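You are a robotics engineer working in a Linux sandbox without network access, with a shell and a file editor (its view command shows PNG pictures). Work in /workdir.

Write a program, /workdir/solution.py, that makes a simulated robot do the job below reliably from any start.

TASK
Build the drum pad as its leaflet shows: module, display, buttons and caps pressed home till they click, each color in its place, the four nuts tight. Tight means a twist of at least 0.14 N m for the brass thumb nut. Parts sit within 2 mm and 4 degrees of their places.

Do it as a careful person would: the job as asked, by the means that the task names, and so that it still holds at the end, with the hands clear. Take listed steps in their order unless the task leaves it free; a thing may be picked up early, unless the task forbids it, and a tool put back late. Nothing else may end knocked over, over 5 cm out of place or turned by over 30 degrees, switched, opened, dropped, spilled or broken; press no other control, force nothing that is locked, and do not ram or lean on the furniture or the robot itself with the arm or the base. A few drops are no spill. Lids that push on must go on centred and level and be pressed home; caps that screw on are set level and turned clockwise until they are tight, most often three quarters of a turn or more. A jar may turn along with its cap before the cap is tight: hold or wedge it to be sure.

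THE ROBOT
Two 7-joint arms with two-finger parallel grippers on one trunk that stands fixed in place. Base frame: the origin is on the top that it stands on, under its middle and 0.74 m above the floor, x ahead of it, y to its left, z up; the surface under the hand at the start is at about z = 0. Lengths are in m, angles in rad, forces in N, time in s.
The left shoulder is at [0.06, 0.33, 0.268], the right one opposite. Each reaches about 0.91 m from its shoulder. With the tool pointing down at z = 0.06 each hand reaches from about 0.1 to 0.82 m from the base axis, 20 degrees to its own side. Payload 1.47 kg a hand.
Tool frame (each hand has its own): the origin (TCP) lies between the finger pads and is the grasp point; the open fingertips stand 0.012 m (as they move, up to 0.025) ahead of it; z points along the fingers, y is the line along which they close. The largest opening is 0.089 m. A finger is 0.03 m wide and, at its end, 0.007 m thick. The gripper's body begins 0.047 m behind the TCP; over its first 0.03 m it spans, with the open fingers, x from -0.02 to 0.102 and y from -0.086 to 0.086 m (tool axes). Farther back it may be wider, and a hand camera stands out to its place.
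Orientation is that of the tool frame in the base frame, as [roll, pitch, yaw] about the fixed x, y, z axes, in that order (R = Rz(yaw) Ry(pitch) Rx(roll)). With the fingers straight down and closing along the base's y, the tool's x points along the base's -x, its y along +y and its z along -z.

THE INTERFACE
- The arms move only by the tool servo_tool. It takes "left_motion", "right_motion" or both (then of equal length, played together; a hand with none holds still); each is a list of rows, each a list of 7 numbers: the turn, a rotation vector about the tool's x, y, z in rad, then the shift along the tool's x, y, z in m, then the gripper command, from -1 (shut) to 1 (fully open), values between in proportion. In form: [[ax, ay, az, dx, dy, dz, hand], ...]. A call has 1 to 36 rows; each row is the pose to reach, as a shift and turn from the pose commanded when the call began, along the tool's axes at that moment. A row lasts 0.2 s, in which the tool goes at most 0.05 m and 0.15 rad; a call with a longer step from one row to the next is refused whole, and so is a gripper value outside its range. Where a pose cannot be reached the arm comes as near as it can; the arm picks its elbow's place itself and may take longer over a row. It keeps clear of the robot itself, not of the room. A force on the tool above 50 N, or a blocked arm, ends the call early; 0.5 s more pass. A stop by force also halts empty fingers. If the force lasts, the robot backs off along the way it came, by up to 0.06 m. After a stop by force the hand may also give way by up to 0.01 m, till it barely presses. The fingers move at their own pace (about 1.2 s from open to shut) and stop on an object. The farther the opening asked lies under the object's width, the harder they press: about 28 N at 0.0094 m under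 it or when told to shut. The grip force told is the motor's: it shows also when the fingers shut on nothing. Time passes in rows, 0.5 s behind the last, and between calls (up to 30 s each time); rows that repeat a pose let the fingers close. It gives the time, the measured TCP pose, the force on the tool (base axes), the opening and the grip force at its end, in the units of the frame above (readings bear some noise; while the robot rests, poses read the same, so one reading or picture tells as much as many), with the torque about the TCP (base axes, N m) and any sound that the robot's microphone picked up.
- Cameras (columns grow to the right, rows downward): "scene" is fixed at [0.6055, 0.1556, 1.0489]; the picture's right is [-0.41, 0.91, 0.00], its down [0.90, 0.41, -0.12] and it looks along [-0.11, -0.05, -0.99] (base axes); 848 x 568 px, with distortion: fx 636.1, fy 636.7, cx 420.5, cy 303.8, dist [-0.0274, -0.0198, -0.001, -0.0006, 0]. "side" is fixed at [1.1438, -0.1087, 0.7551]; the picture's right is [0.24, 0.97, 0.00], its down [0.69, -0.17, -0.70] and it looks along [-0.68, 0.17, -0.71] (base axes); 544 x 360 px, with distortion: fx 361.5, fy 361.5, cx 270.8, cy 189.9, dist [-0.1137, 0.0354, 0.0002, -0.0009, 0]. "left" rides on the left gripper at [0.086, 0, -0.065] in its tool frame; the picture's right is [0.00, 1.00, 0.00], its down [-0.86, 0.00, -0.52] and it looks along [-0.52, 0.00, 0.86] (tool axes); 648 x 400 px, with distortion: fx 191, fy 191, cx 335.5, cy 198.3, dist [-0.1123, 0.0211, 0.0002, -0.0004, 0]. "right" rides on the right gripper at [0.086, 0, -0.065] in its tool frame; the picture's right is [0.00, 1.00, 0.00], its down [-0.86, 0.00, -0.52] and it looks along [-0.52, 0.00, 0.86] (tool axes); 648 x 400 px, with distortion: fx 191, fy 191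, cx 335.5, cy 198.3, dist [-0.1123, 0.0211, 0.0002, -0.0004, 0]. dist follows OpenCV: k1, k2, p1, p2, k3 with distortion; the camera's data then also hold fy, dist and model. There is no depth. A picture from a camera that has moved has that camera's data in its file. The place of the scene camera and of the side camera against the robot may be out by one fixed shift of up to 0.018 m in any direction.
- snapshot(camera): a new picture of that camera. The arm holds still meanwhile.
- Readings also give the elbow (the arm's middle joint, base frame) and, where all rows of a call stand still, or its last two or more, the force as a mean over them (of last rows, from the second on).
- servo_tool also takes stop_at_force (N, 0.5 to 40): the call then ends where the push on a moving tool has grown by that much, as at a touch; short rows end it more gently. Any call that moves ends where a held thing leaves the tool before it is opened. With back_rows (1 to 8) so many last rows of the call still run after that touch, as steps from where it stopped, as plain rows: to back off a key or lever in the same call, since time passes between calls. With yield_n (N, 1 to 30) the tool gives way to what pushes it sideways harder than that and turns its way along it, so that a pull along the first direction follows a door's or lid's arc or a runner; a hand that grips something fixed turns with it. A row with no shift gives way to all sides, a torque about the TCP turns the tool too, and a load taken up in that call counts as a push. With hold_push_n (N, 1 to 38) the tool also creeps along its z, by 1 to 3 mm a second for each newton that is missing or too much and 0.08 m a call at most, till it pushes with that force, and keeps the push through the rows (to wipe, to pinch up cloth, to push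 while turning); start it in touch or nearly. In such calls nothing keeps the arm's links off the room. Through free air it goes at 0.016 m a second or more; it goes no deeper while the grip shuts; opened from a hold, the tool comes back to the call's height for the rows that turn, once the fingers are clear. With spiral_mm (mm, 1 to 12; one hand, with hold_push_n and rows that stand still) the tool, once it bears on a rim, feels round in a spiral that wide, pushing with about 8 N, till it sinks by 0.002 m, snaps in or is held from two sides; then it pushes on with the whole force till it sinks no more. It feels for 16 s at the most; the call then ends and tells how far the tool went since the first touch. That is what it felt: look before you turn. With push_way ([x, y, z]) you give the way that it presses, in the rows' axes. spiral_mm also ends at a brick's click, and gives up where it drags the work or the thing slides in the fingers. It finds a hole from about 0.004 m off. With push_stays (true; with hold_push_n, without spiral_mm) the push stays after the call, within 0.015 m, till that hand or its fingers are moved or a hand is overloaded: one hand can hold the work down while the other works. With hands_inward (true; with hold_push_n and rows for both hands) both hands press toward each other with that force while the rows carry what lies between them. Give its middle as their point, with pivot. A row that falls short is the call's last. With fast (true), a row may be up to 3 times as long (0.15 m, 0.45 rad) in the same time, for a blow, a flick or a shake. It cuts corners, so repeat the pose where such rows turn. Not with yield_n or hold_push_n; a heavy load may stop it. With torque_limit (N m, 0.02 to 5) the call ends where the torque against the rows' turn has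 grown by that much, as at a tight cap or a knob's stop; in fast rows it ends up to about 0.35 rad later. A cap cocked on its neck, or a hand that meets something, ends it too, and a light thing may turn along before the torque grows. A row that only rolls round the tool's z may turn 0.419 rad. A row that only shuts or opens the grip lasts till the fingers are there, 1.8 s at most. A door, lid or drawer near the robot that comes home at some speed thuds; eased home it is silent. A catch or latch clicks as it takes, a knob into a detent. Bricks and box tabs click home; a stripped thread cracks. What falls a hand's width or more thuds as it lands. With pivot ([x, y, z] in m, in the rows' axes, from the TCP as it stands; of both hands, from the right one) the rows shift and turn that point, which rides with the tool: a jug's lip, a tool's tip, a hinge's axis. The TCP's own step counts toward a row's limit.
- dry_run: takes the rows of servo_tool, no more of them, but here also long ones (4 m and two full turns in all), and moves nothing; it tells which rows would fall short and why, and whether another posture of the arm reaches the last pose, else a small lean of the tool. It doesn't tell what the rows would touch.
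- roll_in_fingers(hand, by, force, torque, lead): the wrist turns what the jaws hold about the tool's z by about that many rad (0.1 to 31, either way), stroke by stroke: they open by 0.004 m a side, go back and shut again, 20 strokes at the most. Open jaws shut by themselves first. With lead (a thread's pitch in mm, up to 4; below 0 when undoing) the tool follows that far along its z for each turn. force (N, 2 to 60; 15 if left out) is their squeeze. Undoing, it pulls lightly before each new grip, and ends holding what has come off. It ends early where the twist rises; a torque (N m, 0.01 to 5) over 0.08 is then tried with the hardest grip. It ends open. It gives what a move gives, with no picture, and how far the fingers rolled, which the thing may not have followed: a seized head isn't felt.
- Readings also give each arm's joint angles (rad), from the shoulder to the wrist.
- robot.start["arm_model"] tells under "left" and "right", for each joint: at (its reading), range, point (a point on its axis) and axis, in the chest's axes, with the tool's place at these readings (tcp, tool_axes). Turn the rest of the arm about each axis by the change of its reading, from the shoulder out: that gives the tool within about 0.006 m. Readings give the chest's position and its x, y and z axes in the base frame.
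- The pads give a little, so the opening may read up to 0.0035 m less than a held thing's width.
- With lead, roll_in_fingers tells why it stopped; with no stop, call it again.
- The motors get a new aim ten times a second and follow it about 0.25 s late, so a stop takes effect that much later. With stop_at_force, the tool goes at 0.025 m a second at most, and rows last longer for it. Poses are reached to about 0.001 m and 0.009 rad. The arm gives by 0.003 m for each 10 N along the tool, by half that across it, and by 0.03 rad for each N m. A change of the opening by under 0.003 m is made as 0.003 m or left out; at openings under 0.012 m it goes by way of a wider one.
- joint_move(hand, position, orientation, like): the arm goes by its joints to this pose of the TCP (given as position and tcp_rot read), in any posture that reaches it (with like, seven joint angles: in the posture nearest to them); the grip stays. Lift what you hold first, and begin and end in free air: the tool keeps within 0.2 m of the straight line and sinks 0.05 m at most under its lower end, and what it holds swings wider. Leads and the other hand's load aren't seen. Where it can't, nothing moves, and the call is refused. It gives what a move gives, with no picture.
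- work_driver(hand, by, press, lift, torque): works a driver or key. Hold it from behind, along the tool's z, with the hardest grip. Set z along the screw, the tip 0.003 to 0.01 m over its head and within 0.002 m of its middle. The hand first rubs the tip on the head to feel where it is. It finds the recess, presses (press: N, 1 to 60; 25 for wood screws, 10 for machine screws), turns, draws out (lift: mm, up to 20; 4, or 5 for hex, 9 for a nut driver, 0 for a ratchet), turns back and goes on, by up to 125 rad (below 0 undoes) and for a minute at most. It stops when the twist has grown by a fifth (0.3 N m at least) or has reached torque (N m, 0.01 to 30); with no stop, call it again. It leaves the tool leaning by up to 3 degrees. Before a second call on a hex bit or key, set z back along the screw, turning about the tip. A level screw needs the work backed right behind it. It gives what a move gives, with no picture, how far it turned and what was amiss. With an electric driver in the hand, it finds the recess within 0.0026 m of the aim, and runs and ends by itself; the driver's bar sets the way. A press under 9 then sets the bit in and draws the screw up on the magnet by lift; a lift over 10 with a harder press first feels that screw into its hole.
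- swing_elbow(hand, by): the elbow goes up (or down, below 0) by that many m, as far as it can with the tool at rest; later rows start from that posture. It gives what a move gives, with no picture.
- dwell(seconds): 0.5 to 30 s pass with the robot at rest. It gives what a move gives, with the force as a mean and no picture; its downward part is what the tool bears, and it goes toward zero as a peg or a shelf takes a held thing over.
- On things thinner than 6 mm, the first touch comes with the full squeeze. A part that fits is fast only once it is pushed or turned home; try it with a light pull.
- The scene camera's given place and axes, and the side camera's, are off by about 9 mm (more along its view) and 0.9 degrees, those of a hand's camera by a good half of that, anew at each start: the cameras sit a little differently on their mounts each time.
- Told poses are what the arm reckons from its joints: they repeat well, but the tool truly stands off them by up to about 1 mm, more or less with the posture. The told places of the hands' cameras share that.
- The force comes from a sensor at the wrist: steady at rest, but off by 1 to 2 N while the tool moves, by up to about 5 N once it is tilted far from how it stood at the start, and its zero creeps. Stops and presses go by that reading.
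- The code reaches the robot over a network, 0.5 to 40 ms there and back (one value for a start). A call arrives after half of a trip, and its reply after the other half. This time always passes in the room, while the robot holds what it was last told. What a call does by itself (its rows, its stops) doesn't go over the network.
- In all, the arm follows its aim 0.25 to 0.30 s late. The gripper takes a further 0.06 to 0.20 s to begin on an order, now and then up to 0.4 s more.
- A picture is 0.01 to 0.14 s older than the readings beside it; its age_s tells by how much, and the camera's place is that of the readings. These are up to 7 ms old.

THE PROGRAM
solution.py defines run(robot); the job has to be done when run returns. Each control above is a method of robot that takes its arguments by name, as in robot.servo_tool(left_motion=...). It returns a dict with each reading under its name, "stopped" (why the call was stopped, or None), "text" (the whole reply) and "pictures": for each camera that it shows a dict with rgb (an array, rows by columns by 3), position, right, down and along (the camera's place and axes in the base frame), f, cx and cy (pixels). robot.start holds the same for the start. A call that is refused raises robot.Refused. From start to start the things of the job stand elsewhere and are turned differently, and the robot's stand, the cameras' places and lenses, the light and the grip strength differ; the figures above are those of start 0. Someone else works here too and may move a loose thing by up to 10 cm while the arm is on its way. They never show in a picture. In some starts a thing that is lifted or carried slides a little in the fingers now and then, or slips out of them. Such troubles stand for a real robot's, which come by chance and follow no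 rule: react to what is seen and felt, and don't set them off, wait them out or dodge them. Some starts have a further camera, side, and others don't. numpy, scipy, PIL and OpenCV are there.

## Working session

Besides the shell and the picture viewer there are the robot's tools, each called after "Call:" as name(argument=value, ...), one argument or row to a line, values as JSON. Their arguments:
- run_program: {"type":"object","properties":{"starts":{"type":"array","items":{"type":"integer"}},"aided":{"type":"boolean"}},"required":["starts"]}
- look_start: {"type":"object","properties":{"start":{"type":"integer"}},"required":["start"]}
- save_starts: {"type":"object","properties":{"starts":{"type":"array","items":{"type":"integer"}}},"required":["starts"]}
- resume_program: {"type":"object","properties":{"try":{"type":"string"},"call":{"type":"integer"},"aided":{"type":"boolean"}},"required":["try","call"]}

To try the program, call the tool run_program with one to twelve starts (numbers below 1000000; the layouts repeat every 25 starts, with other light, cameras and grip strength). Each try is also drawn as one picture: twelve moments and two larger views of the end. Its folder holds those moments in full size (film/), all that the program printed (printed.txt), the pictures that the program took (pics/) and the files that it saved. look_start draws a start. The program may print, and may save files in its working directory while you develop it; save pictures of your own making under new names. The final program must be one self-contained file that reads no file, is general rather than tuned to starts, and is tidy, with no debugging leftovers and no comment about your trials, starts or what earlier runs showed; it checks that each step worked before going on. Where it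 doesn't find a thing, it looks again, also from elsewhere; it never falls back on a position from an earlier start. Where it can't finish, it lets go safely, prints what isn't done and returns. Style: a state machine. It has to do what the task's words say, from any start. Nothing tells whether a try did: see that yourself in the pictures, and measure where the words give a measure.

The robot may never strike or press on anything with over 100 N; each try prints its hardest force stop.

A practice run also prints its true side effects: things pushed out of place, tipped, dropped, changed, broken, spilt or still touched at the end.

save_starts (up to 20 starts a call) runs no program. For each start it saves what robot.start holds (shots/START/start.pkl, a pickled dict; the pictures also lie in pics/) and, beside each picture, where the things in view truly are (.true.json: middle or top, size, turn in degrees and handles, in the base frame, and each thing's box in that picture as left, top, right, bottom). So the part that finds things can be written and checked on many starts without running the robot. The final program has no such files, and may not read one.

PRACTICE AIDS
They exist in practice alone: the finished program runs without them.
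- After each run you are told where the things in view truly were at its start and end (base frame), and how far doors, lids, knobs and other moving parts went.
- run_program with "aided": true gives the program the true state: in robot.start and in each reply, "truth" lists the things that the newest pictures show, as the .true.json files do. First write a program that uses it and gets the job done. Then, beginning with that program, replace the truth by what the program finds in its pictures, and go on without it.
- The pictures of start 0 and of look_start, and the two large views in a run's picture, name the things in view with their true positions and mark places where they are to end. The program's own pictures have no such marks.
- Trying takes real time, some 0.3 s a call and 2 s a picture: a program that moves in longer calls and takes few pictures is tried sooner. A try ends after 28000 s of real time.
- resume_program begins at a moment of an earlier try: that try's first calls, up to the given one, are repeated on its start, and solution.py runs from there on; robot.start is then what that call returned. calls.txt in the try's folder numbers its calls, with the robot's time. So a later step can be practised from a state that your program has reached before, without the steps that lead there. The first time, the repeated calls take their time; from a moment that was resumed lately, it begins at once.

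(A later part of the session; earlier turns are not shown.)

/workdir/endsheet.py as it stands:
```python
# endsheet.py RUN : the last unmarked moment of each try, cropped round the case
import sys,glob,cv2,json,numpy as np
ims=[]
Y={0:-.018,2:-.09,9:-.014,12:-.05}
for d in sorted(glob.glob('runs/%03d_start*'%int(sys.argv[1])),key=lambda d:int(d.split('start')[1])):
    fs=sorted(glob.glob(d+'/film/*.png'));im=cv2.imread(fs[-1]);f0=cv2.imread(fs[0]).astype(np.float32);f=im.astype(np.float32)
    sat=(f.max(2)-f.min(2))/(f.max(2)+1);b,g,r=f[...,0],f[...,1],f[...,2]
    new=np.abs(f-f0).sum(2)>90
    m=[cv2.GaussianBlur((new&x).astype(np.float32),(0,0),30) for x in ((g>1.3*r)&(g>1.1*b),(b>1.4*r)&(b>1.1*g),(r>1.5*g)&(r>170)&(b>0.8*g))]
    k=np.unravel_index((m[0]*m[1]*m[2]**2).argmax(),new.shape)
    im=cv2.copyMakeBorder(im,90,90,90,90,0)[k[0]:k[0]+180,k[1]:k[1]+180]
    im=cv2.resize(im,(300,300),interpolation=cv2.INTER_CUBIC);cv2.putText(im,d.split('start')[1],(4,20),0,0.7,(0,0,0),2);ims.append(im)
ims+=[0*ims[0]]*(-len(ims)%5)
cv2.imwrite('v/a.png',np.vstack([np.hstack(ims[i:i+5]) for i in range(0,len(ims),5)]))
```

Call:
run_program(
  starts=[127,110,111,112,113,114,115,116,117,118],
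)

```text
start 127: the program ran to its end; ended at 2302 s after 1537 calls; force stops 0; side effects: pad key3 on the floor; picture: runs/027_start127/film.png
truly, at the start (base frame, m): encoder board middle [0.193, 0.087, 0.045], turned 135.0 degrees; face plate middle [0.619, -0.315, 0.025], turned 135.0 degrees; controller module middle [0.528, -0.209, 0.016], turned -133.0 degrees; round display middle [0.663, -0.045, 0.015], turned 73.0 degrees; brass thumb nut middle [0.65, -0.144, 0.016], turned 130.0 degrees; brass thumb nut middle [0.612, -0.103, 0.016], turned -19.0 degrees; brass thumb nut middle [0.454, 0.065, 0.016], turned -151.0 degrees; brass thumb nut middle [0.484, 0.167, 0.007], turned -117.0 degrees; arcade button middle [0.315, 0.107, 0.022], turned 84.0 degrees; arcade button middle [0.311, 0.247, 0.028], turned 135.0 degrees; arcade button middle [0.223, 0.244, 0.028], turned 135.0 degrees; arcade button middle [0.603, -0.013, 0.022], turned 70.0 degrees; arcade button middle [0.269, 0.29, 0.028], turned 135.0 degrees; arcade button middle [0.286, 0.201, 0.023], turned 24.0 degrees; arcade button middle [0.34, 0.046, 0.022], turned -78.0 degrees; arcade button middle [0.372, 0.183, 0.023], turned 179.0 degrees
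truly, at the end (base frame, m): encoder board middle [0.422, -0.085, 0.045], turned 135.0 degrees; face plate middle [0.422, -0.084, 0.051], turned 135.0 degrees; controller module middle [0.447, -0.137, 0.033], turned 136.0 degrees; round display middle [0.385, -0.122, 0.041], turned 135.0 degrees; brass thumb nut middle [0.544, -0.105, 0.059], turned 100.0 degrees; brass thumb nut middle [0.403, 0.037, 0.059], turned -58.0 degrees; brass thumb nut middle [0.301, -0.064, 0.059], turned -161.0 degrees; brass thumb nut middle [0.441, -0.207, 0.059], turned -79.0 degrees; arcade button middle [0.441, -0.032, 0.045], turned -64.0 degrees; arcade button middle [0.445, -0.096, 0.045], turned 104.0 degrees; arcade button middle [0.411, -0.062, 0.045], turned 75.0 degrees; arcade button middle [0.561, 0.243, -0.72], turned 175.0 degrees; arcade button middle [0.508, -0.1, 0.045], turned 91.0 degrees; arcade button middle [0.475, -0.066, 0.045], turned -80.0 degrees; arcade button middle [0.479, -0.13, 0.045], turned 31.0 degrees; arcade button middle [0.377, -0.028, 0.045], turned -21.0 degrees
Setback with the blue button at (72, -50): it left the fingers.
Setback with the blue button at (72, -50): it is nowhere to be seen.
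Setback with the blue button at (72, -50): it is nowhere to be seen.
Setback with the blue button at (72, -50): it is nowhere to be seen.
Setback with the blue button at (72, -50): it is nowhere to be seen.
Setback with the blue button at (72, -50): it is nowhere to be seen.
Setback with the blue button at (72, -50): it is nowhere to be seen.
Setback with the blue button at (72, -50): it is nowhere to be seen.
Setback with the blue button at (72, -50): it is nowhere to be seen.
Not done: the blue button at (72, -50), the red cap at (-72, 52), the yellow cap at (-38, 52), the green cap at (38, 52), the blue cap at (72, 52).

start 110: the program ran to its end; ended at 1274 s after 935 calls; force stops 0; side effects: none; picture: runs/027_start110/film.png
truly, at the start (base frame, m): encoder board middle [0.448, 0.275, 0.045], turned 90.0 degrees; face plate middle [0.465, -0.31, 0.025], turned 90.0 degrees; controller module middle [0.682, -0.142, 0.014], turned -158.0 degrees; round display middle [0.481, -0.153, 0.019], turned 131.0 degrees; brass thumb nut middle [0.666, -0.185, 0.016], turned -76.0 degrees; brass thumb nut middle [0.592, -0.225, 0.016], turned -169.0 degrees; brass thumb nut middle [0.603, -0.005, 0.016], turned 141.0 degrees; brass thumb nut middle [0.614, 0.093, 0.016], turned 175.0 degrees; arcade button middle [0.577, 0.207, 0.022], turned 37.0 degrees; arcade button middle [0.645, 0.305, 0.028], turned 90.0 degrees; arcade button middle [0.58, 0.365, 0.028], turned 90.0 degrees; arcade button middle [0.555, 0.137, 0.023], turned 31.0 degrees; arcade button middle [0.645, 0.365, 0.028], turned 90.0 degrees; arcade button middle [0.58, 0.305, 0.028], turned 90.0 degrees; arcade button middle [0.641, 0.159, 0.023], turned -104.0 degrees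; arcade button middle [0.657, 0.063, 0.023], turned -128.0 degrees
truly, at the end (base frame, m): encoder board middle [0.486, -0.012, 0.045], turned 90.0 degrees; face plate middle [0.486, -0.011, 0.051], turned 91.0 degrees; controller module middle [0.467, -0.066, 0.032], turned 91.0 degrees; round display middle [0.434, -0.012, 0.041], turned 90.0 degrees; brass thumb nut middle [0.415, -0.112, 0.059], turned -62.0 degrees; brass thumb nut middle [0.414, 0.088, 0.06], turned -139.0 degrees; brass thumb nut middle [0.558, 0.089, 0.059], turned 106.0 degrees; brass thumb nut middle [0.559, -0.111, 0.059], turned 128.0 degrees; arcade button middle [0.495, -0.083, 0.045], turned -115.0 degrees; arcade button middle [0.495, -0.035, 0.045], turned 46.0 degrees; arcade button middle [0.494, 0.013, 0.045], turned 45.0 degrees; arcade button middle [0.536, 0.061, 0.045], turned -115.0 degrees; arcade button middle [0.537, -0.035, 0.045], turned 48.0 degrees; arcade button middle [0.537, -0.083, 0.045], turned 60.0 degrees; arcade button middle [0.536, 0.013, 0.045], turned 95.0 degrees; arcade button middle [0.494, 0.061, 0.045], turned 86.0 degrees
All done.

start 111: the program ran to its end; ended at 1441 s after 1010 calls; force stops 0; side effects: none; picture: runs/027_start111/film.png
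truly, at the start (base frame, m): encoder board middle [0.448, 0.175, 0.045], turned 90.0 degrees; face plate middle [0.465, -0.41, 0.025], turned 90.0 degrees; controller module middle [0.624, -0.378, 0.016], turned -73.0 degrees; round display middle [0.655, -0.086, 0.019], turned 23.0 degrees; brass thumb nut middle [0.62, -0.01, 0.016], turned 5.0 degrees; brass thumb nut middle [0.598, -0.099, 0.016], turned -72.0 degrees; brass thumb nut middle [0.528, 0.029, 0.016], turned 14.0 degrees; brass thumb nut middle [0.67, 0.027, 0.016], turned 68.0 degrees; arcade button middle [0.569, 0.154, 0.022], turned 176.0 degrees; arcade button middle [0.645, 0.205, 0.028], turned 90.0 degrees; arcade button middle [0.58, 0.265, 0.028], turned 90.0 degrees; arcade button middle [0.622, 0.059, 0.022], turned 10.0 degrees; arcade button middle [0.651, 0.26, 0.023], turned 93.0 degrees; arcade button middle [0.56, 0.21, 0.023], turned 129.0 degrees; arcade button middle [0.552, 0.072, 0.023], turned 71.0 degrees; arcade button middle [0.657, 0.106, 0.023], turned -97.0 degrees
truly, at the end (base frame, m): encoder board middle [0.486, -0.111, 0.045], turned 88.0 degrees; face plate middle [0.485, -0.111, 0.051], turned 88.0 degrees; controller module middle [0.465, -0.165, 0.033], turned 89.0 degrees; round display middle [0.434, -0.11, 0.041], turned 90.0 degrees; brass thumb nut middle [0.56, -0.013, 0.059], turned -21.0 degrees; brass thumb nut middle [0.411, -0.209, 0.059], turned -136.0 degrees; brass thumb nut middle [0.555, -0.213, 0.059], turned -73.0 degrees; brass thumb nut middle [0.416, -0.009, 0.059], turned 15.0 degrees; arcade button middle [0.536, -0.089, 0.045], turned 30.0 degrees; arcade button middle [0.493, -0.135, 0.045], turned 43.0 degrees; arcade button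 middle [0.494, -0.087, 0.045], turned 43.0 degrees; arcade button middle [0.496, -0.04, 0.045], turned 0.0 degrees; arcade button middle [0.533, -0.185, 0.045], turned 4.0 degrees; arcade button middle [0.535, -0.137, 0.045], turned 19.0 degrees; arcade button middle [0.491, -0.183, 0.045], turned 61.0 degrees; arcade button middle [0.538, -0.041, 0.045], turned -131.0 degrees
Setback with the red cap at (-72, 52): it left the fingers.
Setback with the red cap at (-72, 52): it left the fingers.
All done.

start 112: the program ran to its end; ended at 2278 s after 1494 calls; force stops 0; side effects: none; picture: runs/027_start112/film.png
truly, at the start (base frame, m): encoder board middle [0.193, 0.087, 0.045], turned 135.0 degrees; face plate middle [0.619, -0.314, 0.025], turned 135.0 degrees; controller module middle [0.672, -0.052, 0.012], turned 146.0 degrees; round display middle [0.463, 0.108, 0.019], turned 95.0 degrees; brass thumb nut middle [0.646, -0.157, 0.016], turned 157.0 degrees; brass thumb nut middle [0.615, -0.115, 0.016], turned -134.0 degrees; brass thumb nut middle [0.543, 0.07, 0.01], turned -180.0 degrees; brass thumb nut middle [0.521, -0.034, 0.016], turned 96.0 degrees; arcade button middle [0.497, 0.002, 0.022], turned -16.0 degrees; arcade button middle [0.365, 0.227, 0.023], turned 52.0 degrees; arcade button middle [0.238, 0.288, 0.023], turned 136.0 degrees; arcade button middle [0.291, 0.135, 0.023], turned -56.0 degrees; arcade button middle [0.308, 0.314, 0.017], turned 42.0 degrees; arcade button middle [0.33, 0.052, 0.023], turned 180.0 degrees; arcade button middle [0.438, 0.175, 0.018], turned 60.0 degrees; arcade button middle [0.586, -0.026, 0.023], turned -107.0 degrees
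truly, at the end (base frame, m): encoder board middle [0.423, -0.086, 0.045], turned 135.0 degrees; face plate middle [0.424, -0.086, 0.051], turned 135.0 degrees; controller module middle [0.448, -0.138, 0.032], turned 134.0 degrees; round display middle [0.387, -0.123, 0.041], turned 135.0 degrees; brass thumb nut middle [0.545, -0.106, 0.059], turned 130.0 degrees; brass thumb nut middle [0.302, -0.066, 0.059], turned -135.0 degrees; brass thumb nut middle [0.443, -0.208, 0.059], turned -77.0 degrees; brass thumb nut middle [0.404, 0.035, 0.059], turned 71.0 degrees; arcade button middle [0.442, -0.034, 0.045], turned 29.0 degrees; arcade button middle [0.446, -0.097, 0.045], turned -31.0 degrees; arcade button middle [0.412, -0.063, 0.045], turned 37.0 degrees; arcade button middle [0.379, -0.029, 0.045], turned -47.0 degrees; arcade button middle [0.476, -0.068, 0.045], turned 10.0 degrees; arcade button middle [0.51, -0.102, 0.045], turned 21.0 degrees; arcade button middle [0.48, -0.131, 0.045], turned 12.0 degrees; arcade button middle [0.408, 0.0, 0.045], turned 81.0 degrees
Setback with the yellow button at (-24, -8): it left the fingers.
Setback with the blue button at (72, -8): it left the fingers.
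Setback with the blue button at (72, -8): it left the fingers.
All done.

start 113: the program ran to its end; ended at 1290 s after 891 calls; force stops 0; side effects: none; picture: runs/027_start113/film.png
truly, at the start (base frame, m): encoder board middle [0.448, 0.075, 0.045], turned 90.0 degrees; face plate middle [0.465, -0.51, 0.025], turned 90.0 degrees; controller module middle [0.597, -0.295, 0.016], turned 89.0 degrees; round display middle [0.601, -0.095, 0.019], turned -43.0 degrees; brass thumb nut middle [0.554, -0.361, 0.016], turned -81.0 degrees; brass thumb nut middle [0.496, -0.374, 0.016], turned 96.0 degrees; brass thumb nut middle [0.606, -0.233, 0.016], turned 14.0 degrees; brass thumb nut middle [0.659, -0.345, 0.016], turned -79.0 degrees; arcade button middle [0.462, -0.063, 0.022], turned -153.0 degrees; arcade button middle [0.662, -0.19, 0.022], turned 152.0 degrees; arcade button middle [0.58, 0.165, 0.028], turned 90.0 degrees; arcade button middle [0.645, -0.015, 0.028], turned 90.0 degrees; arcade button middle [0.627, 0.18, 0.023], turned 91.0 degrees; arcade button middle [0.58, 0.105, 0.028], turned 90.0 degrees; arcade button middle [0.563, 0.019, 0.023], turned -127.0 degrees; arcade button middle [0.651, -0.074, 0.023], turned -153.0 degrees
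truly, at the end (base frame, m): encoder board middle [0.486, -0.211, 0.045], turned 90.0 degrees; face plate middle [0.487, -0.21, 0.051], turned 90.0 degrees; controller module middle [0.467, -0.264, 0.033], turned 90.0 degrees; round display middle [0.434, -0.21, 0.041], turned 90.0 degrees; brass thumb nut middle [0.559, -0.111, 0.059], turned -18.0 degrees; brass thumb nut middle [0.415, -0.111, 0.059], turned 48.0 degrees; brass thumb nut middle [0.558, -0.311, 0.059], turned -8.0 degrees; brass thumb nut middle [0.414, -0.311, 0.059], turned -174.0 degrees; arcade button middle [0.537, -0.186, 0.045], turned -119.0 degrees; arcade button middle [0.495, -0.234, 0.045], turned 105.0 degrees; arcade button middle [0.495, -0.186, 0.045], turned 45.0 degrees; arcade button middle [0.495, -0.138, 0.045], turned 75.0 degrees; arcade button middle [0.537, -0.234, 0.045], turned 20.0 degrees; arcade button middle [0.537, -0.282, 0.045], turned 45.0 degrees; arcade button middle [0.495, -0.282, 0.045], turned 99.0 degrees; arcade button middle [0.537, -0.138, 0.045], turned -70.0 degrees
Setback with the board: the right camera's pictures don't agree.
Setback with the blue module at (-54, 19): the fingers didn't close on it as they should.
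All done.

start 114: the program ran to its end; ended at 1734 s after 1166 calls; force stops 0; side effects: none; picture: runs/027_start114/film.png
truly, at the start (base frame, m): encoder board middle [0.448, 0.075, 0.045], turned 90.0 degrees; face plate middle [0.465, -0.51, 0.025], turned 90.0 degrees; controller module middle [0.628, -0.294, 0.016], turned -36.0 degrees; round display middle [0.514, -0.063, 0.019], turned -66.0 degrees; brass thumb nut middle [0.568, -0.361, 0.016], turned -166.0 degrees; brass thumb nut middle [0.69, -0.06, 0.009], turned 80.0 degrees; brass thumb nut middle [0.708, -0.436, 0.007], turned -123.0 degrees; brass thumb nut middle [0.593, -0.115, 0.016], turned -165.0 degrees; arcade button middle [0.58, 0.045, 0.028], turned 90.0 degrees; arcade button middle [0.701, 0.116, 0.013], turned 9.0 degrees; arcade button middle [0.598, 0.177, 0.023], turned -99.0 degrees; arcade button middle [0.559, 0.095, 0.023], turned -136.0 degrees; arcade button middle [0.645, 0.165, 0.028], turned 90.0 degrees; arcade button middle [0.596, -0.167, 0.023], turned -139.0 degrees; arcade button middle [0.616, -0.069, 0.023], turned 47.0 degrees; arcade button middle [0.666, 0.041, 0.023], turned -124.0 degrees
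truly, at the end (base frame, m): encoder board middle [0.488, -0.21, 0.045], turned 90.0 degrees; face plate middle [0.488, -0.21, 0.051], turned 90.0 degrees; controller module middle [0.469, -0.264, 0.032], turned 91.0 degrees; round display middle [0.436, -0.21, 0.041], turned 90.0 degrees; brass thumb nut middle [0.415, -0.11, 0.059], turned 118.0 degrees; brass thumb nut middle [0.559, -0.11, 0.059], turned 55.0 degrees; brass thumb nut middle [0.416, -0.31, 0.059], turned -110.0 degrees; brass thumb nut middle [0.56, -0.31, 0.059], turned 178.0 degrees; arcade button middle [0.496, -0.282, 0.045], turned 61.0 degrees; arcade button middle [0.496, -0.234, 0.045], turned -85.0 degrees; arcade button middle [0.496, -0.186, 0.045], turned 36.0 degrees; arcade button middle [0.495, -0.138, 0.045], turned -113.0 degrees; arcade button middle [0.538, -0.282, 0.045], turned 57.0 degrees; arcade button middle [0.538, -0.234, 0.045], turned 115.0 degrees; arcade button middle [0.538, -0.186, 0.045], turned 124.0 degrees; arcade button middle [0.537, -0.138, 0.045], turned -149.0 degrees
Setback with the brass nut at (-100, 72): it left the fingers.
Setback with the brass nut at (-100, 72): it left the fingers.
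All done.

start 115: the program ran to its end; ended at 1418 s after 940 calls; force stops 0; side effects: none; picture: runs/027_start115/film.png
truly, at the start (base frame, m): encoder board middle [0.448, 0.275, 0.045], turned 90.0 degrees; face plate middle [0.465, -0.31, 0.025], turned 90.0 degrees; controller module middle [0.688, -0.151, 0.007], turned 90.0 degrees; round display middle [0.663, 0.111, 0.019], turned -10.0 degrees; brass thumb nut middle [0.523, -0.169, 0.016], turned 155.0 degrees; brass thumb nut middle [0.604, -0.13, 0.016], turned -20.0 degrees; brass thumb nut middle [0.699, -0.091, 0.007], turned 70.0 degrees; brass thumb nut middle [0.635, -0.081, 0.016], turned -137.0 degrees; arcade button middle [0.524, 0.143, 0.022], turned -83.0 degrees; arcade button middle [0.645, 0.305, 0.028], turned 90.0 degrees; arcade button middle [0.58, 0.365, 0.028], turned 90.0 degrees; arcade button middle [0.667, 0.062, 0.023], turned 66.0 degrees; arcade button middle [0.669, 0.354, 0.022], turned 56.0 degrees; arcade button middle [0.58, 0.305, 0.028], turned 90.0 degrees; arcade button middle [0.6, 0.158, 0.023], turned 42.0 degrees; arcade button middle [0.565, 0.257, 0.023], turned -157.0 degrees
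truly, at the end (base frame, m): encoder board middle [0.485, -0.012, 0.045], turned 89.0 degrees; face plate middle [0.486, -0.013, 0.051], turned 89.0 degrees; controller module middle [0.465, -0.066, 0.033], turned 89.0 degrees; round display middle [0.433, -0.011, 0.041], turned 89.0 degrees; brass thumb nut middle [0.415, 0.089, 0.059], turned 166.0 degrees; brass thumb nut middle [0.555, -0.114, 0.059], turned -33.0 degrees; brass thumb nut middle [0.559, 0.086, 0.059], turned -123.0 degrees; brass thumb nut middle [0.411, -0.111, 0.059], turned 177.0 degrees; arcade button middle [0.493, -0.085, 0.045], turned 76.0 degrees; arcade button middle [0.493, -0.037, 0.045], turned 59.0 degrees; arcade button middle [0.494, 0.011, 0.045], turned 44.0 degrees; arcade button middle [0.495, 0.059, 0.045], turned -158.0 degrees; arcade button middle [0.535, -0.037, 0.045], turned 77.0 degrees; arcade button middle [0.535, -0.085, 0.045], turned 47.0 degrees; arcade button middle [0.536, 0.011, 0.045], turned -171.0 degrees; arcade button middle [0.537, 0.059, 0.045], turned -134.0 degrees
All done.

start 116: the program ran to its end; ended at 1347 s after 935 calls; force stops 0; side effects: none; picture: runs/027_start116/film.png
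truly, at the start (base frame, m): encoder board middle [0.448, 0.275, 0.045], turned 90.0 degrees; face plate middle [0.465, -0.31, 0.025], turned 90.0 degrees; controller module middle [0.509, -0.158, 0.016], turned -11.0 degrees; round display middle [0.649, 0.121, 0.019], turned -5.0 degrees; brass thumb nut middle [0.632, 0.028, 0.016], turned 0.0 degrees; brass thumb nut middle [0.642, -0.309, 0.016], turned -178.0 degrees; brass thumb nut middle [0.587, -0.148, 0.016], turned 72.0 degrees; brass thumb nut middle [0.694, 0.011, 0.009], turned -81.0 degrees; arcade button middle [0.526, 0.139, 0.022], turned -49.0 degrees; arcade button middle [0.645, 0.305, 0.028], turned 90.0 degrees; arcade button middle [0.556, 0.359, 0.023], turned 104.0 degrees; arcade button middle [0.685, 0.172, 0.018], turned 0.0 degrees; arcade button middle [0.621, 0.37, 0.023], turned -157.0 degrees; arcade button middle [0.672, 0.239, 0.023], turned -75.0 degrees; arcade button middle [0.592, 0.178, 0.023], turned 63.0 degrees; arcade button middle [0.595, 0.115, 0.023], turned 169.0 degrees
truly, at the end (base frame, m): encoder board middle [0.487, -0.01, 0.045], turned 89.0 degrees; face plate middle [0.488, -0.01, 0.051], turned 89.0 degrees; controller module middle [0.467, -0.064, 0.033], turned 90.0 degrees; round display middle [0.435, -0.009, 0.041], turned 89.0 degrees; brass thumb nut middle [0.56, 0.089, 0.059], turned -41.0 degrees; brass thumb nut middle [0.416, 0.09, 0.059], turned -154.0 degrees; brass thumb nut middle [0.558, -0.111, 0.059], turned 99.0 degrees; brass thumb nut middle [0.414, -0.11, 0.059], turned 99.0 degrees; arcade button middle [0.538, 0.014, 0.045], turned 69.0 degrees; arcade button middle [0.496, -0.034, 0.045], turned 44.0 degrees; arcade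 button middle [0.496, 0.014, 0.045], turned 84.0 degrees; arcade button middle [0.496, 0.062, 0.045], turned 45.0 degrees; arcade button middle [0.538, -0.034, 0.045], turned -9.0 degrees; arcade button middle [0.537, -0.082, 0.045], turned -135.0 degrees; arcade button middle [0.495, -0.082, 0.045], turned 48.0 degrees; arcade button middle [0.538, 0.062, 0.045], turned 118.0 degrees
All done.

start 117: the program ran to its end; ended at 1631 s after 1121 calls; force stops 0; side effects: none; picture: runs/027_start117/film.png
truly, at the start (base frame, m): encoder board middle [0.448, 0.175, 0.045], turned 90.0 degrees; face plate middle [0.465, -0.41, 0.025], turned 90.0 degrees; controller module middle [0.658, -0.211, 0.016], turned 175.0 degrees; round display middle [0.584, 0.037, 0.019], turned -145.0 degrees; brass thumb nut middle [0.537, 0.038, 0.016], turned -26.0 degrees; brass thumb nut middle [0.705, -0.383, 0.007], turned 20.0 degrees; brass thumb nut middle [0.631, -0.301, 0.016], turned -39.0 degrees; brass thumb nut middle [0.567, 0.084, 0.016], turned 155.0 degrees; arcade button middle [0.557, 0.148, 0.023], turned -17.0 degrees; arcade button middle [0.643, 0.015, 0.022], turned 59.0 degrees; arcade button middle [0.565, 0.264, 0.023], turned -34.0 degrees; arcade button middle [0.698, -0.156, 0.013], turned -29.0 degrees; arcade button middle [0.651, 0.221, 0.023], turned -97.0 degrees; arcade button middle [0.626, -0.042, 0.023], turned 43.0 degrees; arcade button middle [0.469, 0.049, 0.023], turned -85.0 degrees; arcade button middle [0.669, 0.081, 0.021], turned -96.0 degrees
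truly, at the end (base frame, m): encoder board middle [0.486, -0.111, 0.045], turned 89.0 degrees; face plate middle [0.486, -0.111, 0.051], turned 89.0 degrees; controller module middle [0.466, -0.165, 0.032], turned 89.0 degrees; round display middle [0.434, -0.111, 0.041], turned 89.0 degrees; brass thumb nut middle [0.556, -0.213, 0.059], turned -118.0 degrees; brass thumb nut middle [0.412, -0.21, 0.059], turned -33.0 degrees; brass thumb nut middle [0.56, -0.013, 0.059], turned -36.0 degrees; brass thumb nut middle [0.416, -0.01, 0.059], turned 124.0 degrees; arcade button middle [0.537, -0.089, 0.045], turned 51.0 degrees; arcade button middle [0.494, -0.136, 0.045], turned 154.0 degrees; arcade button middle [0.495, -0.088, 0.045], turned 34.0 degrees; arcade button middle [0.538, -0.041, 0.045], turned -107.0 degrees; arcade button middle [0.536, -0.137, 0.045], turned -100.0 degrees; arcade button middle [0.535, -0.185, 0.045], turned 41.0 degrees; arcade button middle [0.493, -0.184, 0.045], turned -124.0 degrees; arcade button middle [0.496, -0.04, 0.045], turned 55.0 degrees
Setback with the plate: it left the fingers.
Setback with the red button at (-72, -8): it doesn't sit in the fingers as it should.
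Setback with the green cap at (38, 52): the fingers met something on their way down.
All done.

start 118: the program ran to its end; ended at 1777 s after 1337 calls; force stops 1, the hardest at 50 N; side effects: none; picture: runs/027_start118/film.png
truly, at the start (base frame, m): encoder board middle [0.448, 0.175, 0.045], turned 90.0 degrees; face plate middle [0.465, -0.41, 0.025], turned 90.0 degrees; controller module middle [0.633, -0.352, 0.016], turned 125.0 degrees; round display middle [0.646, 0.028, 0.019], turned 79.0 degrees; brass thumb nut middle [0.7, -0.093, 0.007], turned -69.0 degrees; brass thumb nut middle [0.63, -0.186, 0.016], turned -172.0 degrees; brass thumb nut middle [0.655, -0.035, 0.016], turned 75.0 degrees; brass thumb nut middle [0.597, -0.078, 0.016], turned 161.0 degrees; arcade button middle [0.54, 0.057, 0.022], turned 134.0 degrees; arcade button middle [0.645, 0.205, 0.028], turned 90.0 degrees; arcade button middle [0.58, 0.265, 0.028], turned 90.0 degrees; arcade button middle [0.599, 0.101, 0.022], turned 72.0 degrees; arcade button middle [0.705, 0.262, 0.014], turned 9.0 degrees; arcade button middle [0.558, 0.194, 0.023], turned -22.0 degrees; arcade button middle [0.595, 0.043, 0.023], turned -137.0 degrees; arcade button middle [0.645, 0.145, 0.028], turned 90.0 degrees
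truly, at the end (base frame, m): encoder board middle [0.485, -0.113, 0.045], turned 88.0 degrees; face plate middle [0.485, -0.114, 0.051], turned 89.0 degrees; controller module middle [0.465, -0.166, 0.032], turned 88.0 degrees; round display middle [0.433, -0.111, 0.041], turned 88.0 degrees; brass thumb nut middle [0.411, -0.212, 0.059], turned 4.0 degrees; brass thumb nut middle [0.56, -0.015, 0.059], turned -161.0 degrees; brass thumb nut middle [0.555, -0.215, 0.059], turned 35.0 degrees; brass thumb nut middle [0.416, -0.012, 0.06], turned 99.0 degrees; arcade button middle [0.536, -0.091, 0.045], turned 23.0 degrees; arcade button middle [0.493, -0.138, 0.045], turned 44.0 degrees; arcade button middle [0.494, -0.09, 0.045], turned 43.0 degrees; arcade button middle [0.537, -0.043, 0.045], turned -107.0 degrees; arcade button middle [0.534, -0.187, 0.045], turned 174.0 degrees; arcade button middle [0.535, -0.139, 0.045], turned -113.0 degrees; arcade button middle [0.492, -0.186, 0.045], turned 23.0 degrees; arcade button middle [0.495, -0.042, 0.045], turned 59.0 degrees
Setback with the blue module at (-54, 19): it doesn't go in.
Setback with the brass nut at (-100, 72): it left the fingers.
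Setback with the yellow cap at (-38, 52): it left the fingers.
All done.
```

```bash
cd /workdir; cp solution.py final_v2.py
python3 endsheet.py 027; ls runs/027_start127 | head; ls runs/027_start127/pics | wc -l; cat runs/027_start127/printed.txt | head -30; head -5 runs/027_start127/calls.txt
```

```text
calls.txt
film
film.png
pics
printed.txt
solution.py
468
Setback with the blue button at (72, -50): it left the fingers.
Setback with the blue button at (72, -50): it is nowhere to be seen.
Setback with the blue button at (72, -50): it is nowhere to be seen.
Setback with the blue button at (72, -50): it is nowhere to be seen.
Setback with the blue button at (72, -50): it is nowhere to be seen.
Setback with the blue button at (72, -50): it is nowhere to be seen.
Setback with the blue button at (72, -50): it is nowhere to be seen.
Setback with the blue button at (72, -50): it is nowhere to be seen.
Setback with the blue button at (72, -50): it is nowhere to be seen.
Not done: the blue button at (72, -50), the red cap at (-72, 52), the yellow cap at (-38, 52), the green cap at (38, 52), the blue cap at (72, 52).
1 3.2 s servo_tool
2 6.4 s servo_tool
3 6.4 s snapshot
4 11.2 s servo_tool
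5 11.2 s snapshot
```

View /workdir/v/a.png

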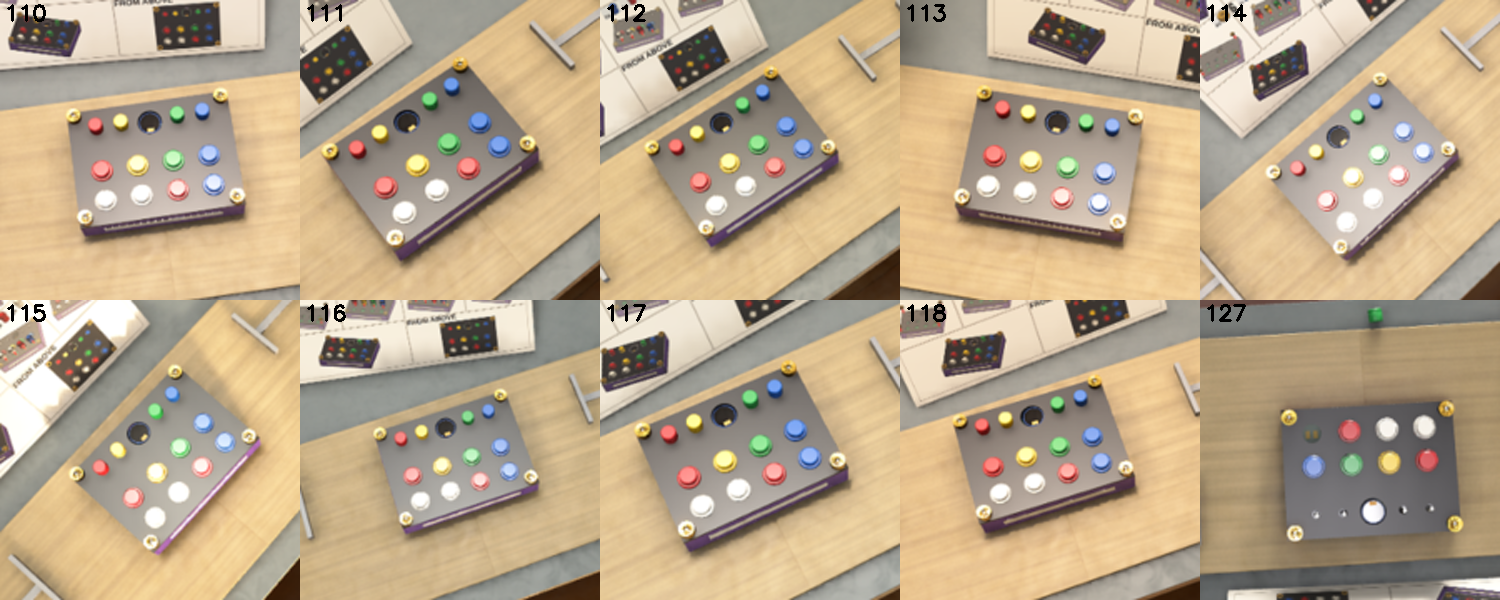

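```bash
cd /workdir; cat src/h_job.py
```

```text
# ------------------------------------------------------------------------------------------------
# The job
# ------------------------------------------------------------------------------------------------

PATIENCE = 8
LOOKING = 0.056
TIGHT = 0.23
STROKE = 2.8
THREAD = 0.9 * MM
RUN_DOWN = 24
HANGING = 0.026
FIRM = 32
HARDEST = 47
HOPS = (around(1.3, 6), around(2.5, 10))


class Job:
    """The state machine. Each state is a method that returns the next; None ends the job."""

    def __init__(self, robot):
        self.robot = robot
        self.arms = [Arm(robot, side) for side in ("right", "left")]
        self.arm, self.todo = self.arms[0], list(STEPS)
        self.planner = self.bench = self.scene_camera = None
        self.part = self.plan = self.held = self.place = self.seat = None
        self.width = self.turned = 0.0
        self.setbacks = self.moves = self.tries = self.states = 0

    def run(self):
        state = self.survey
        while state:
            self.states += 1
            try:
                state = state()
            except (Setback, self.robot.Refused, ValueError) as trouble:
                print(f"Setback with {self.step}: {trouble}.")
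                self.setbacks += 1
                state = self.recover if self.setbacks < PATIENCE + 6 else None
        print(f"Not done: {', '.join(map(str, self.todo))}." if self.todo else "All done.")

    @property
    def step(self):
        return self.todo[0] if self.todo else "the last move"

    # Helpers

    def travel(self, goal, opening=None):
        """Takes the working arm to goal, over everything and with what it holds."""
        arm, load, pace = self.arm, np.zeros((0, 3)), BRISK
        if self.held and self.step.kind in PANELS:
            load, pace = self.held(box_points(*PANELS[self.step.kind].blocks[0], 0.02)), STEADY
        elif self.held:
            load, pace = self.part.at(self.held).skin, CARRYING
        arm.grip = arm.grip if opening is None else opening
        direct = arm.aim.near(goal, 0.012, 0.15)
        arm.follow([goal] if direct else self.planner.route(arm, goal, load) if self.planner
                   else list(arm.arc(goal)), goal, pace)
        if self.emptied():
            raise Setback("it left the fingers")

    def emptied(self):
        """Whether the fingers have lost what they held."""
        return self.held and self.arm.opening < self.width - 5 * MM

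    def park(self):
        if not self.arm.pose.near(self.arm.home, 0.01, 0.05):
            self.travel(self.arm.home, FULL_OPENING)
            self.arm.unwind()

    def use(self, arm):
        if arm is not self.arm:
            self.park()
            self.arm = arm

    def view_from(self, pose, opening=LOOKING):
        """A list of the view from that pose; it is empty if there is no pose."""
        if pose is None:
            return []
        with contextlib.suppress(FellShort):
            self.travel(pose, opening)
        return [self.arm.look()]

    def scene_view(self):
        for arm in self.arms:
            self.use(arm)
        self.park()
        return View(self.robot.snapshot(camera="scene")["pictures"]["scene"])

    def own_panel(self):
        """The loose panel on the working arm's side, and that side of the mat."""
        return ("plate", -1) if self.arm.side == "right" else ("board", 1)

    def views_over(self, point, height, turns):
        yaws = self.arm.azimuth(point) + np.array(turns) * DEG
        return [view for yaw in yaws for view in self.view_from(
            self.planner.viewpoint(self.arm, point, height, yaw=yaw), FULL_OPENING)]

    def views_along_mat(self, v):
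        points = self.bench.mat([(self.own_panel()[1] * u, v, MAT) for u in (0.36, 0.21, 0.06)])
        return [view for point in points for view in self.views_over(point, 0.21, [0])]

    def find(self, views, centre, radius, lost=False):
        """Brings the map up to date around centre. Gives the nearest part for this step there."""
        views = [self.bench.paint(view) for view in views]
        found = self.bench.find_parts(views, centre, radius, self.step.colour if lost else None,
                                      [step for step in self.todo if step.kind == self.step.kind])
        self.bench.renew(found, views, centre, radius, [(s.kind, s.colour) for s in self.todo])
        return min((part for part in self.wanted() if part in found),
                   key=lambda part: apart(part.pose.p, centre), default=None)

    def wanted(self):
        return [part for part in self.bench.loose
                if (part.kind, part.colour) == (self.step.kind, self.step.colour)]

    def take(self, pose):
        """Comes down on the thing at that pose as planned and closes the fingers on it."""
        arm, plan = self.arm, self.plan
        self.travel(plan.pick.raised(HOVER), plan.opening)
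        arm.settle(plan.pick, 0.8 * MM)
        arm.lower(arm.pose.p[2] - plan.pick.p[2], 6, SLOW)
        if arm.pose.p[2] > plan.pick.p[2] + 2 * MM:
            raise Setback("the fingers met something on their way down")
        arm.open_to(0)
        self.width, held = plan.opening - 2 * GAP, plan.pick.inverse() * pose
        if not -4.5 * MM < arm.opening - self.width < 1.5 * MM:
            arm.open_to(max(plan.opening, arm.opening + GAP))
            raise Setback("the fingers didn't close on it as they should")
        self.held = held.shifted(arm.pose.local(plan.pick.p) * [1, 0, 1])
        self.place = self.bench.case.inverse() * plan.put * held
        self.tries, arm.clicked = 0, False

    def height(self):
        """How far what is held stands above its seat."""
        return (self.arm.pose * self.held).p[2] - self.seat.p[2]

    def lower_in(self):
        """Lowers what is held into its seat, trying around it if need be. True if it went in."""
        arm, fit, panel = self.arm, FITS[self.step.kind], self.step.kind in PANELS
        home = self.seat * self.held.inverse()
        mouth = home.p[2] + fit.mouth
        firm = fit.probe if panel or self.step.kind == "nut" else FIRM
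        for hop in HOPS[self.tries]:
            goal = home.shifted(home.R @ hop)
            arm.move(goal.at_height(arm.aim.p[2]))
            if self.height() > fit.entry + 8 * MM:
                arm.lower(self.height() - fit.entry - 5 * MM, 5, SLOW)
            arm.settle(goal, angle=0.004 if panel else 0.012)
            arm.press(lambda z: firm if z < mouth else fit.probe, home.p[2] - 2 * MM)
            if self.emptied() and not arm.clicked:
                raise Setback("it left the fingers")
            if self.step.kind == "nut" and self.height() < 1.5 * MM:
                raise Setback("it doesn't meet the thread")
            if arm.clicked or self.height() < fit.mouth:
                return True
            arm.lift(max(fit.entry - self.height(), 0) + 4 * MM)
        self.tries += 1
        if self.tries == len(HOPS):
            raise Setback("it doesn't go in")
        return False

    def let_go(self):
        self.held = None
        self.arm.open_to(self.width + 2 * GAP)

    def put_down(self, depth):
        """Lowers what is held by depth or till it touches, and leaves it there. Gives its pose."""
        if not self.arm.lower(depth - 7 * MM, 4, SLOW):
            self.arm.lower(7 * MM, 4)
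        pose = self.arm.pose * self.held
        self.let_go()
        self.arm.lift(HOVER)
        return pose

    def done(self):
        """Leaves the step behind, with the hand clear of it."""
        self.arm.lift(0.035)
        if self.step.kind not in PANELS:
            self.bench.loose.remove(self.part)
            self.bench.fitted.append(self.part.at(self.place))
        self.todo.pop(0)
        self.setbacks = self.moves = self.states = self.turned = 0
        self.part = None
        return self.choose

    # States: finding things

    def survey(self):
        """Finds the panels, calibrates both hands' cameras on them and maps the parts."""
        scene = self.scene_view()
        rough, panels, views = search_kit(scene), {}, [scene]
        self.bench = Bench(rough, search_leaflet(scene, rough["case"]))
        self.planner = Planner(self.bench, self.arms)
        for arm in self.arms:
            self.use(arm)
            name, side = self.own_panel()
            own = self.views_over(rough[name].p, 0.2, [70 * side, -70 * side])
            along = self.views_along_mat(-0.17)
            case = self.views_over(rough["case"]((0.05 * side, 0, 0)), 0.2, [60, -60])
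            shown = [name] * len(own) + [None] * len(along) + ["case"] * len(case)
            found, misfit = calibrate(arm, own + along + case, shown, rough)
            if misfit > 0.8 or not {name, "case"} <= set(found):
                raise Setback(f"the {arm.side} camera's pictures don't agree")
            off = panels.setdefault("case", found["case"]).p - found["case"].p
            arm.bias, panels[name] = arm.bias + off, found[name].shifted(off)
            views += own + along + case
        align_scene(scene, rough, panels)
        self.bench = Bench(panels, search_leaflet(scene, panels["case"]))
        self.planner = Planner(self.bench, self.arms)
        self.scene_camera = scene.told
        self.find(views, self.bench.case.p, 0.62)
        return self.choose

    def choose(self):
        if not self.todo or self.setbacks > PATIENCE or self.states > 90:
            return self.finish
        if self.step.kind in PANELS:
            return self.take_panel
        if self.part not in self.wanted():
            self.part = min(self.wanted(), default=None, key=lambda part: (
                not PANELS["case"].covers(self.bench.case, part.pose.p),
                part.pose.tilt - part.score))
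        return self.inspect if self.part else self.search

    def search(self):
        """Looks over the whole mat again for a part that is missing."""
        scene = self.scene_view()
        scene.told = self.scene_camera
        if self.step.kind in PANELS:
            self.bench.find_again(self.step.kind, scene)
            return self.choose
        views = [scene]
        for arm in self.arms:
            self.use(arm)
            views += self.views_along_mat(-0.17) + self.views_along_mat(0.02)
        if not self.find(views, self.bench.case.p, 0.62, lost=True):
            raise Setback("it is nowhere to be seen")
        return self.choose

    def inspect(self):
        """Looks at the part from two sides or more, and plans what to do with it."""
        point = self.part.pose.p
        plan = self.planner.for_part(self.part, self.step, self.moves)
        handy = min(self.arms, key=lambda arm: abs(apart(point, arm.shoulder) - 0.45))
        self.use(plan.arm if plan else handy)
        viewpoint = functools.partial(self.planner.viewpoint, self.arm)
        above = plan.pick.raised(HOVER) if plan else viewpoint(point, 0.17)
        views = self.view_from(viewpoint(point, 0.17, unlike=[above(MOUNT.p)] if above else []))
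        views += self.view_from(above)
        self.bench.loose.remove(self.part)
        self.part = self.find(views, point, 0.07, lost=True)
        if not self.part:
            for _ in range(2):
                views += self.view_from(viewpoint(point, 0.22, unlike=[v.camera.p for v in views]))
            self.part = self.find(views[-2:], point, 0.16, lost=True)
            return self.choose
        if self.part.lead < 0.05 and self.part.kind in ("nut", "cap"):
            for way in (1, -1):
                side = way * level(heading(self.part.pose.axis))
                views += self.view_from(viewpoint(self.part.pose.p, 0.13, side=side))
            self.part = self.find(views, self.part.pose.p, 0.03, lost=True)
        self.plan = self.part and self.planner.for_part(self.part, self.step, self.moves)
        if self.part and not self.plan:
            self.part, self.plan = self.planner.clearing(self.part)
            plan = self.plan
        if not self.plan:
            raise Setback("there is no way to take it")
        return self.take_part if self.plan.arm is self.arm or plan is self.plan else self.choose

    # States: the board and the plate

    def take_panel(self):
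        """Looks at the case from where the panel will hang over it, then takes the panel."""
        name = self.step.kind
        for look_at in ("case", name, None):
            self.plan = self.planner.for_panel(self.step)
            if not self.plan:
                raise Setback("there is no way to take it")
            self.use(self.plan.arm)
            if look_at == "case":
                view, = self.view_from(self.plan.put.raised(HANGING), self.plan.opening)
                self.seat = self.bench.locate(view, "case", LOOSE) * self.step.place
            elif look_at:
                view, = self.view_from(self.plan.pick.raised(HOVER), self.plan.opening)
                self.bench.locate(view, name)
        self.take(self.bench.panels[name])
        return self.fit_panel

    def fit_panel(self):
        """Hangs the panel over the case, sees how it sits in the fingers and lowers it."""
        arm, name = self.arm, self.step.kind
        self.travel((self.seat * self.held.inverse()).raised(HANGING))
        pose, share = find_held_panel(name, arm.look(), arm.pose * self.held)
        if share < 0.45:
            raise Setback("it doesn't show as it should in the fingers")
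        self.held = arm.pose.inverse() * pose
        if not self.lower_in():
            return self.fit_panel
        self.let_go()
        self.bench.mounted[name] = self.step.place
        self.bench.update()
        return self.done()

    # States: the small parts

    def take_part(self):
        pose = self.part.pose
        self.use(self.plan.arm)
        self.take(Pose.flat(pose.p, pose.yaw) if self.plan.final else pose)
        self.bench.loose.remove(self.part)
        if not self.plan.final:
            return self.set_down
        self.seat = self.bench.case * self.step.place
        centred = apart(pose.p, self.seat.p) < 2 * MM
        aligned = not self.part.shape.box or abs(wrap(pose.yaw - self.seat.yaw)) < 3 * DEG
        sunk = self.height() < FITS[self.step.kind].mouth + 2 * MM
        return self.fasten if centred and aligned and sunk else self.fit_part

    def set_down(self):
        """Puts the part on a free spot of the mat, turned as planned."""
        self.travel(self.plan.put.raised(HOVER))
        pose = self.put_down(HOVER + MM)
        if pose.tilt < 35 * DEG:
            pose = Pose.flat(pose.p, pose.yaw).at_height(MAT + self.part.shape.height / 2)
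        self.part = self.part.at(pose)
        self.bench.loose.append(self.part)
        self.moves += 1
        return self.choose

    def fit_part(self):
        """Holds the part over its seat, sees both in one picture and lowers it in."""
        arm, fit = self.arm, FITS[self.step.kind]
        self.travel((self.bench.case * self.place * self.held.inverse()).raised(0.08 - fit.foot))
        view = self.bench.paint(arm.look())
        expected, self.held = self.held, in_fingers(self.part.at(self.held), view)
        if not self.held.near(expected, 2.2 * MM, 0.3):
            raise Setback("it doesn't sit in the fingers as it should")
        view.hide(arm.pose(self.part.at(self.held).skin))
        self.bench.locate(view, spot=self.place.p + UP * (fit.entry - self.part.shape.height / 2))
        self.seat = self.bench.case * self.place
        return self.fasten if self.lower_in() else self.fit_part

    def fasten(self):
        """Leaves the part in its seat, where it counts as loose till it has clicked or is tight."""
        self.let_go()
        self.part = self.part.at(self.seat)
        self.bench.loose.append(self.part)
        return self.screw if self.step.kind == "nut" else self.press

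    def press(self):
        """Presses the part home with the shut fingers, unless it has clicked already."""
        arm = self.arm
        top = self.seat.p[2] + self.part.shape.height / 2 + tip_lead(0)
        for _ in range(2):
            if not arm.clicked:
                arm.move(Pose(self.seat.p, arm.aim.R).at_height(top + 0.01))
                arm.open_to(0)
                arm.press(lambda z: HARDEST, top - 3 * MM)
        if not arm.clicked:
            raise Setback("it doesn't click home")
        return self.done()

    def screw(self):
        """Runs the nut down stroke by stroke, till a slow stroke confirms that it is tight."""
        arm, snug = self.arm, False
        lowest = self.seat.p[2] - self.part.shape.height / 2 + 2.5 * MM + tip_lead(self.width)
        for _ in range(16):
            first = min(max(arm.twist, 1 - STROKE), STROKE) if snug else STROKE
            arm.roll_to(first)
            arm.open_to(0)
            if arm.opening < self.width - 5 * MM:
                raise Setback("it isn't on its stud")
            stopped = arm.roll_to(*((first - 1, 0.1) if snug else [-STROKE]), torque_limit=TIGHT)
            self.turned += first - arm.twist
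            sinking = THREAD * (first - arm.twist) / (2 * np.pi)
            arm.open_to(self.plan.opening)
            if stopped and snug and self.turned > RUN_DOWN:
                return self.done()
            snug = stopped and not snug
            arm.move(arm.aim.at_height(max(arm.aim.p[2] - sinking, lowest)))
        raise Setback("it doesn't get tight")

    # States: trouble and the end

    def recover(self):
        """Gets the hand clear, puts down what it still holds, or looks for what it has lost."""
        arm = self.arm
        arm.aim = arm.pose
        arm.play([arm.aim] * 2)
        lost = self.emptied()
        if lost:
            self.held = None
        arm.lift(max(0.12 - arm.aim.p[2], 0.01))
        if self.setbacks > PATIENCE + 2 or self.setbacks > PATIENCE and not self.held:
            return self.finish
        if self.held and self.step.kind in PANELS:
            self.travel((self.bench.panels[self.step.kind] * self.held.inverse()).raised(HOVER))
            self.put_down(HOVER + 3 * MM)
        elif self.held:
            self.plan = self.planner.set_aside(arm, self.part.at(self.held), self.width + 2 * GAP)
            if not self.plan:
                raise Setback("there is no room to put it down")
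            return self.set_down
        self.park()
        return self.survey if not self.scene_camera else self.search if lost else self.choose

    def finish(self):
        """Lowers what is still held till it touches, lets go and takes both hands away."""
        if self.held:
            self.put_down(self.arm.aim.p[2])
        for arm in self.arms:
            self.use(arm)
        self.park()


def run(robot):
    Job(robot).run()
```

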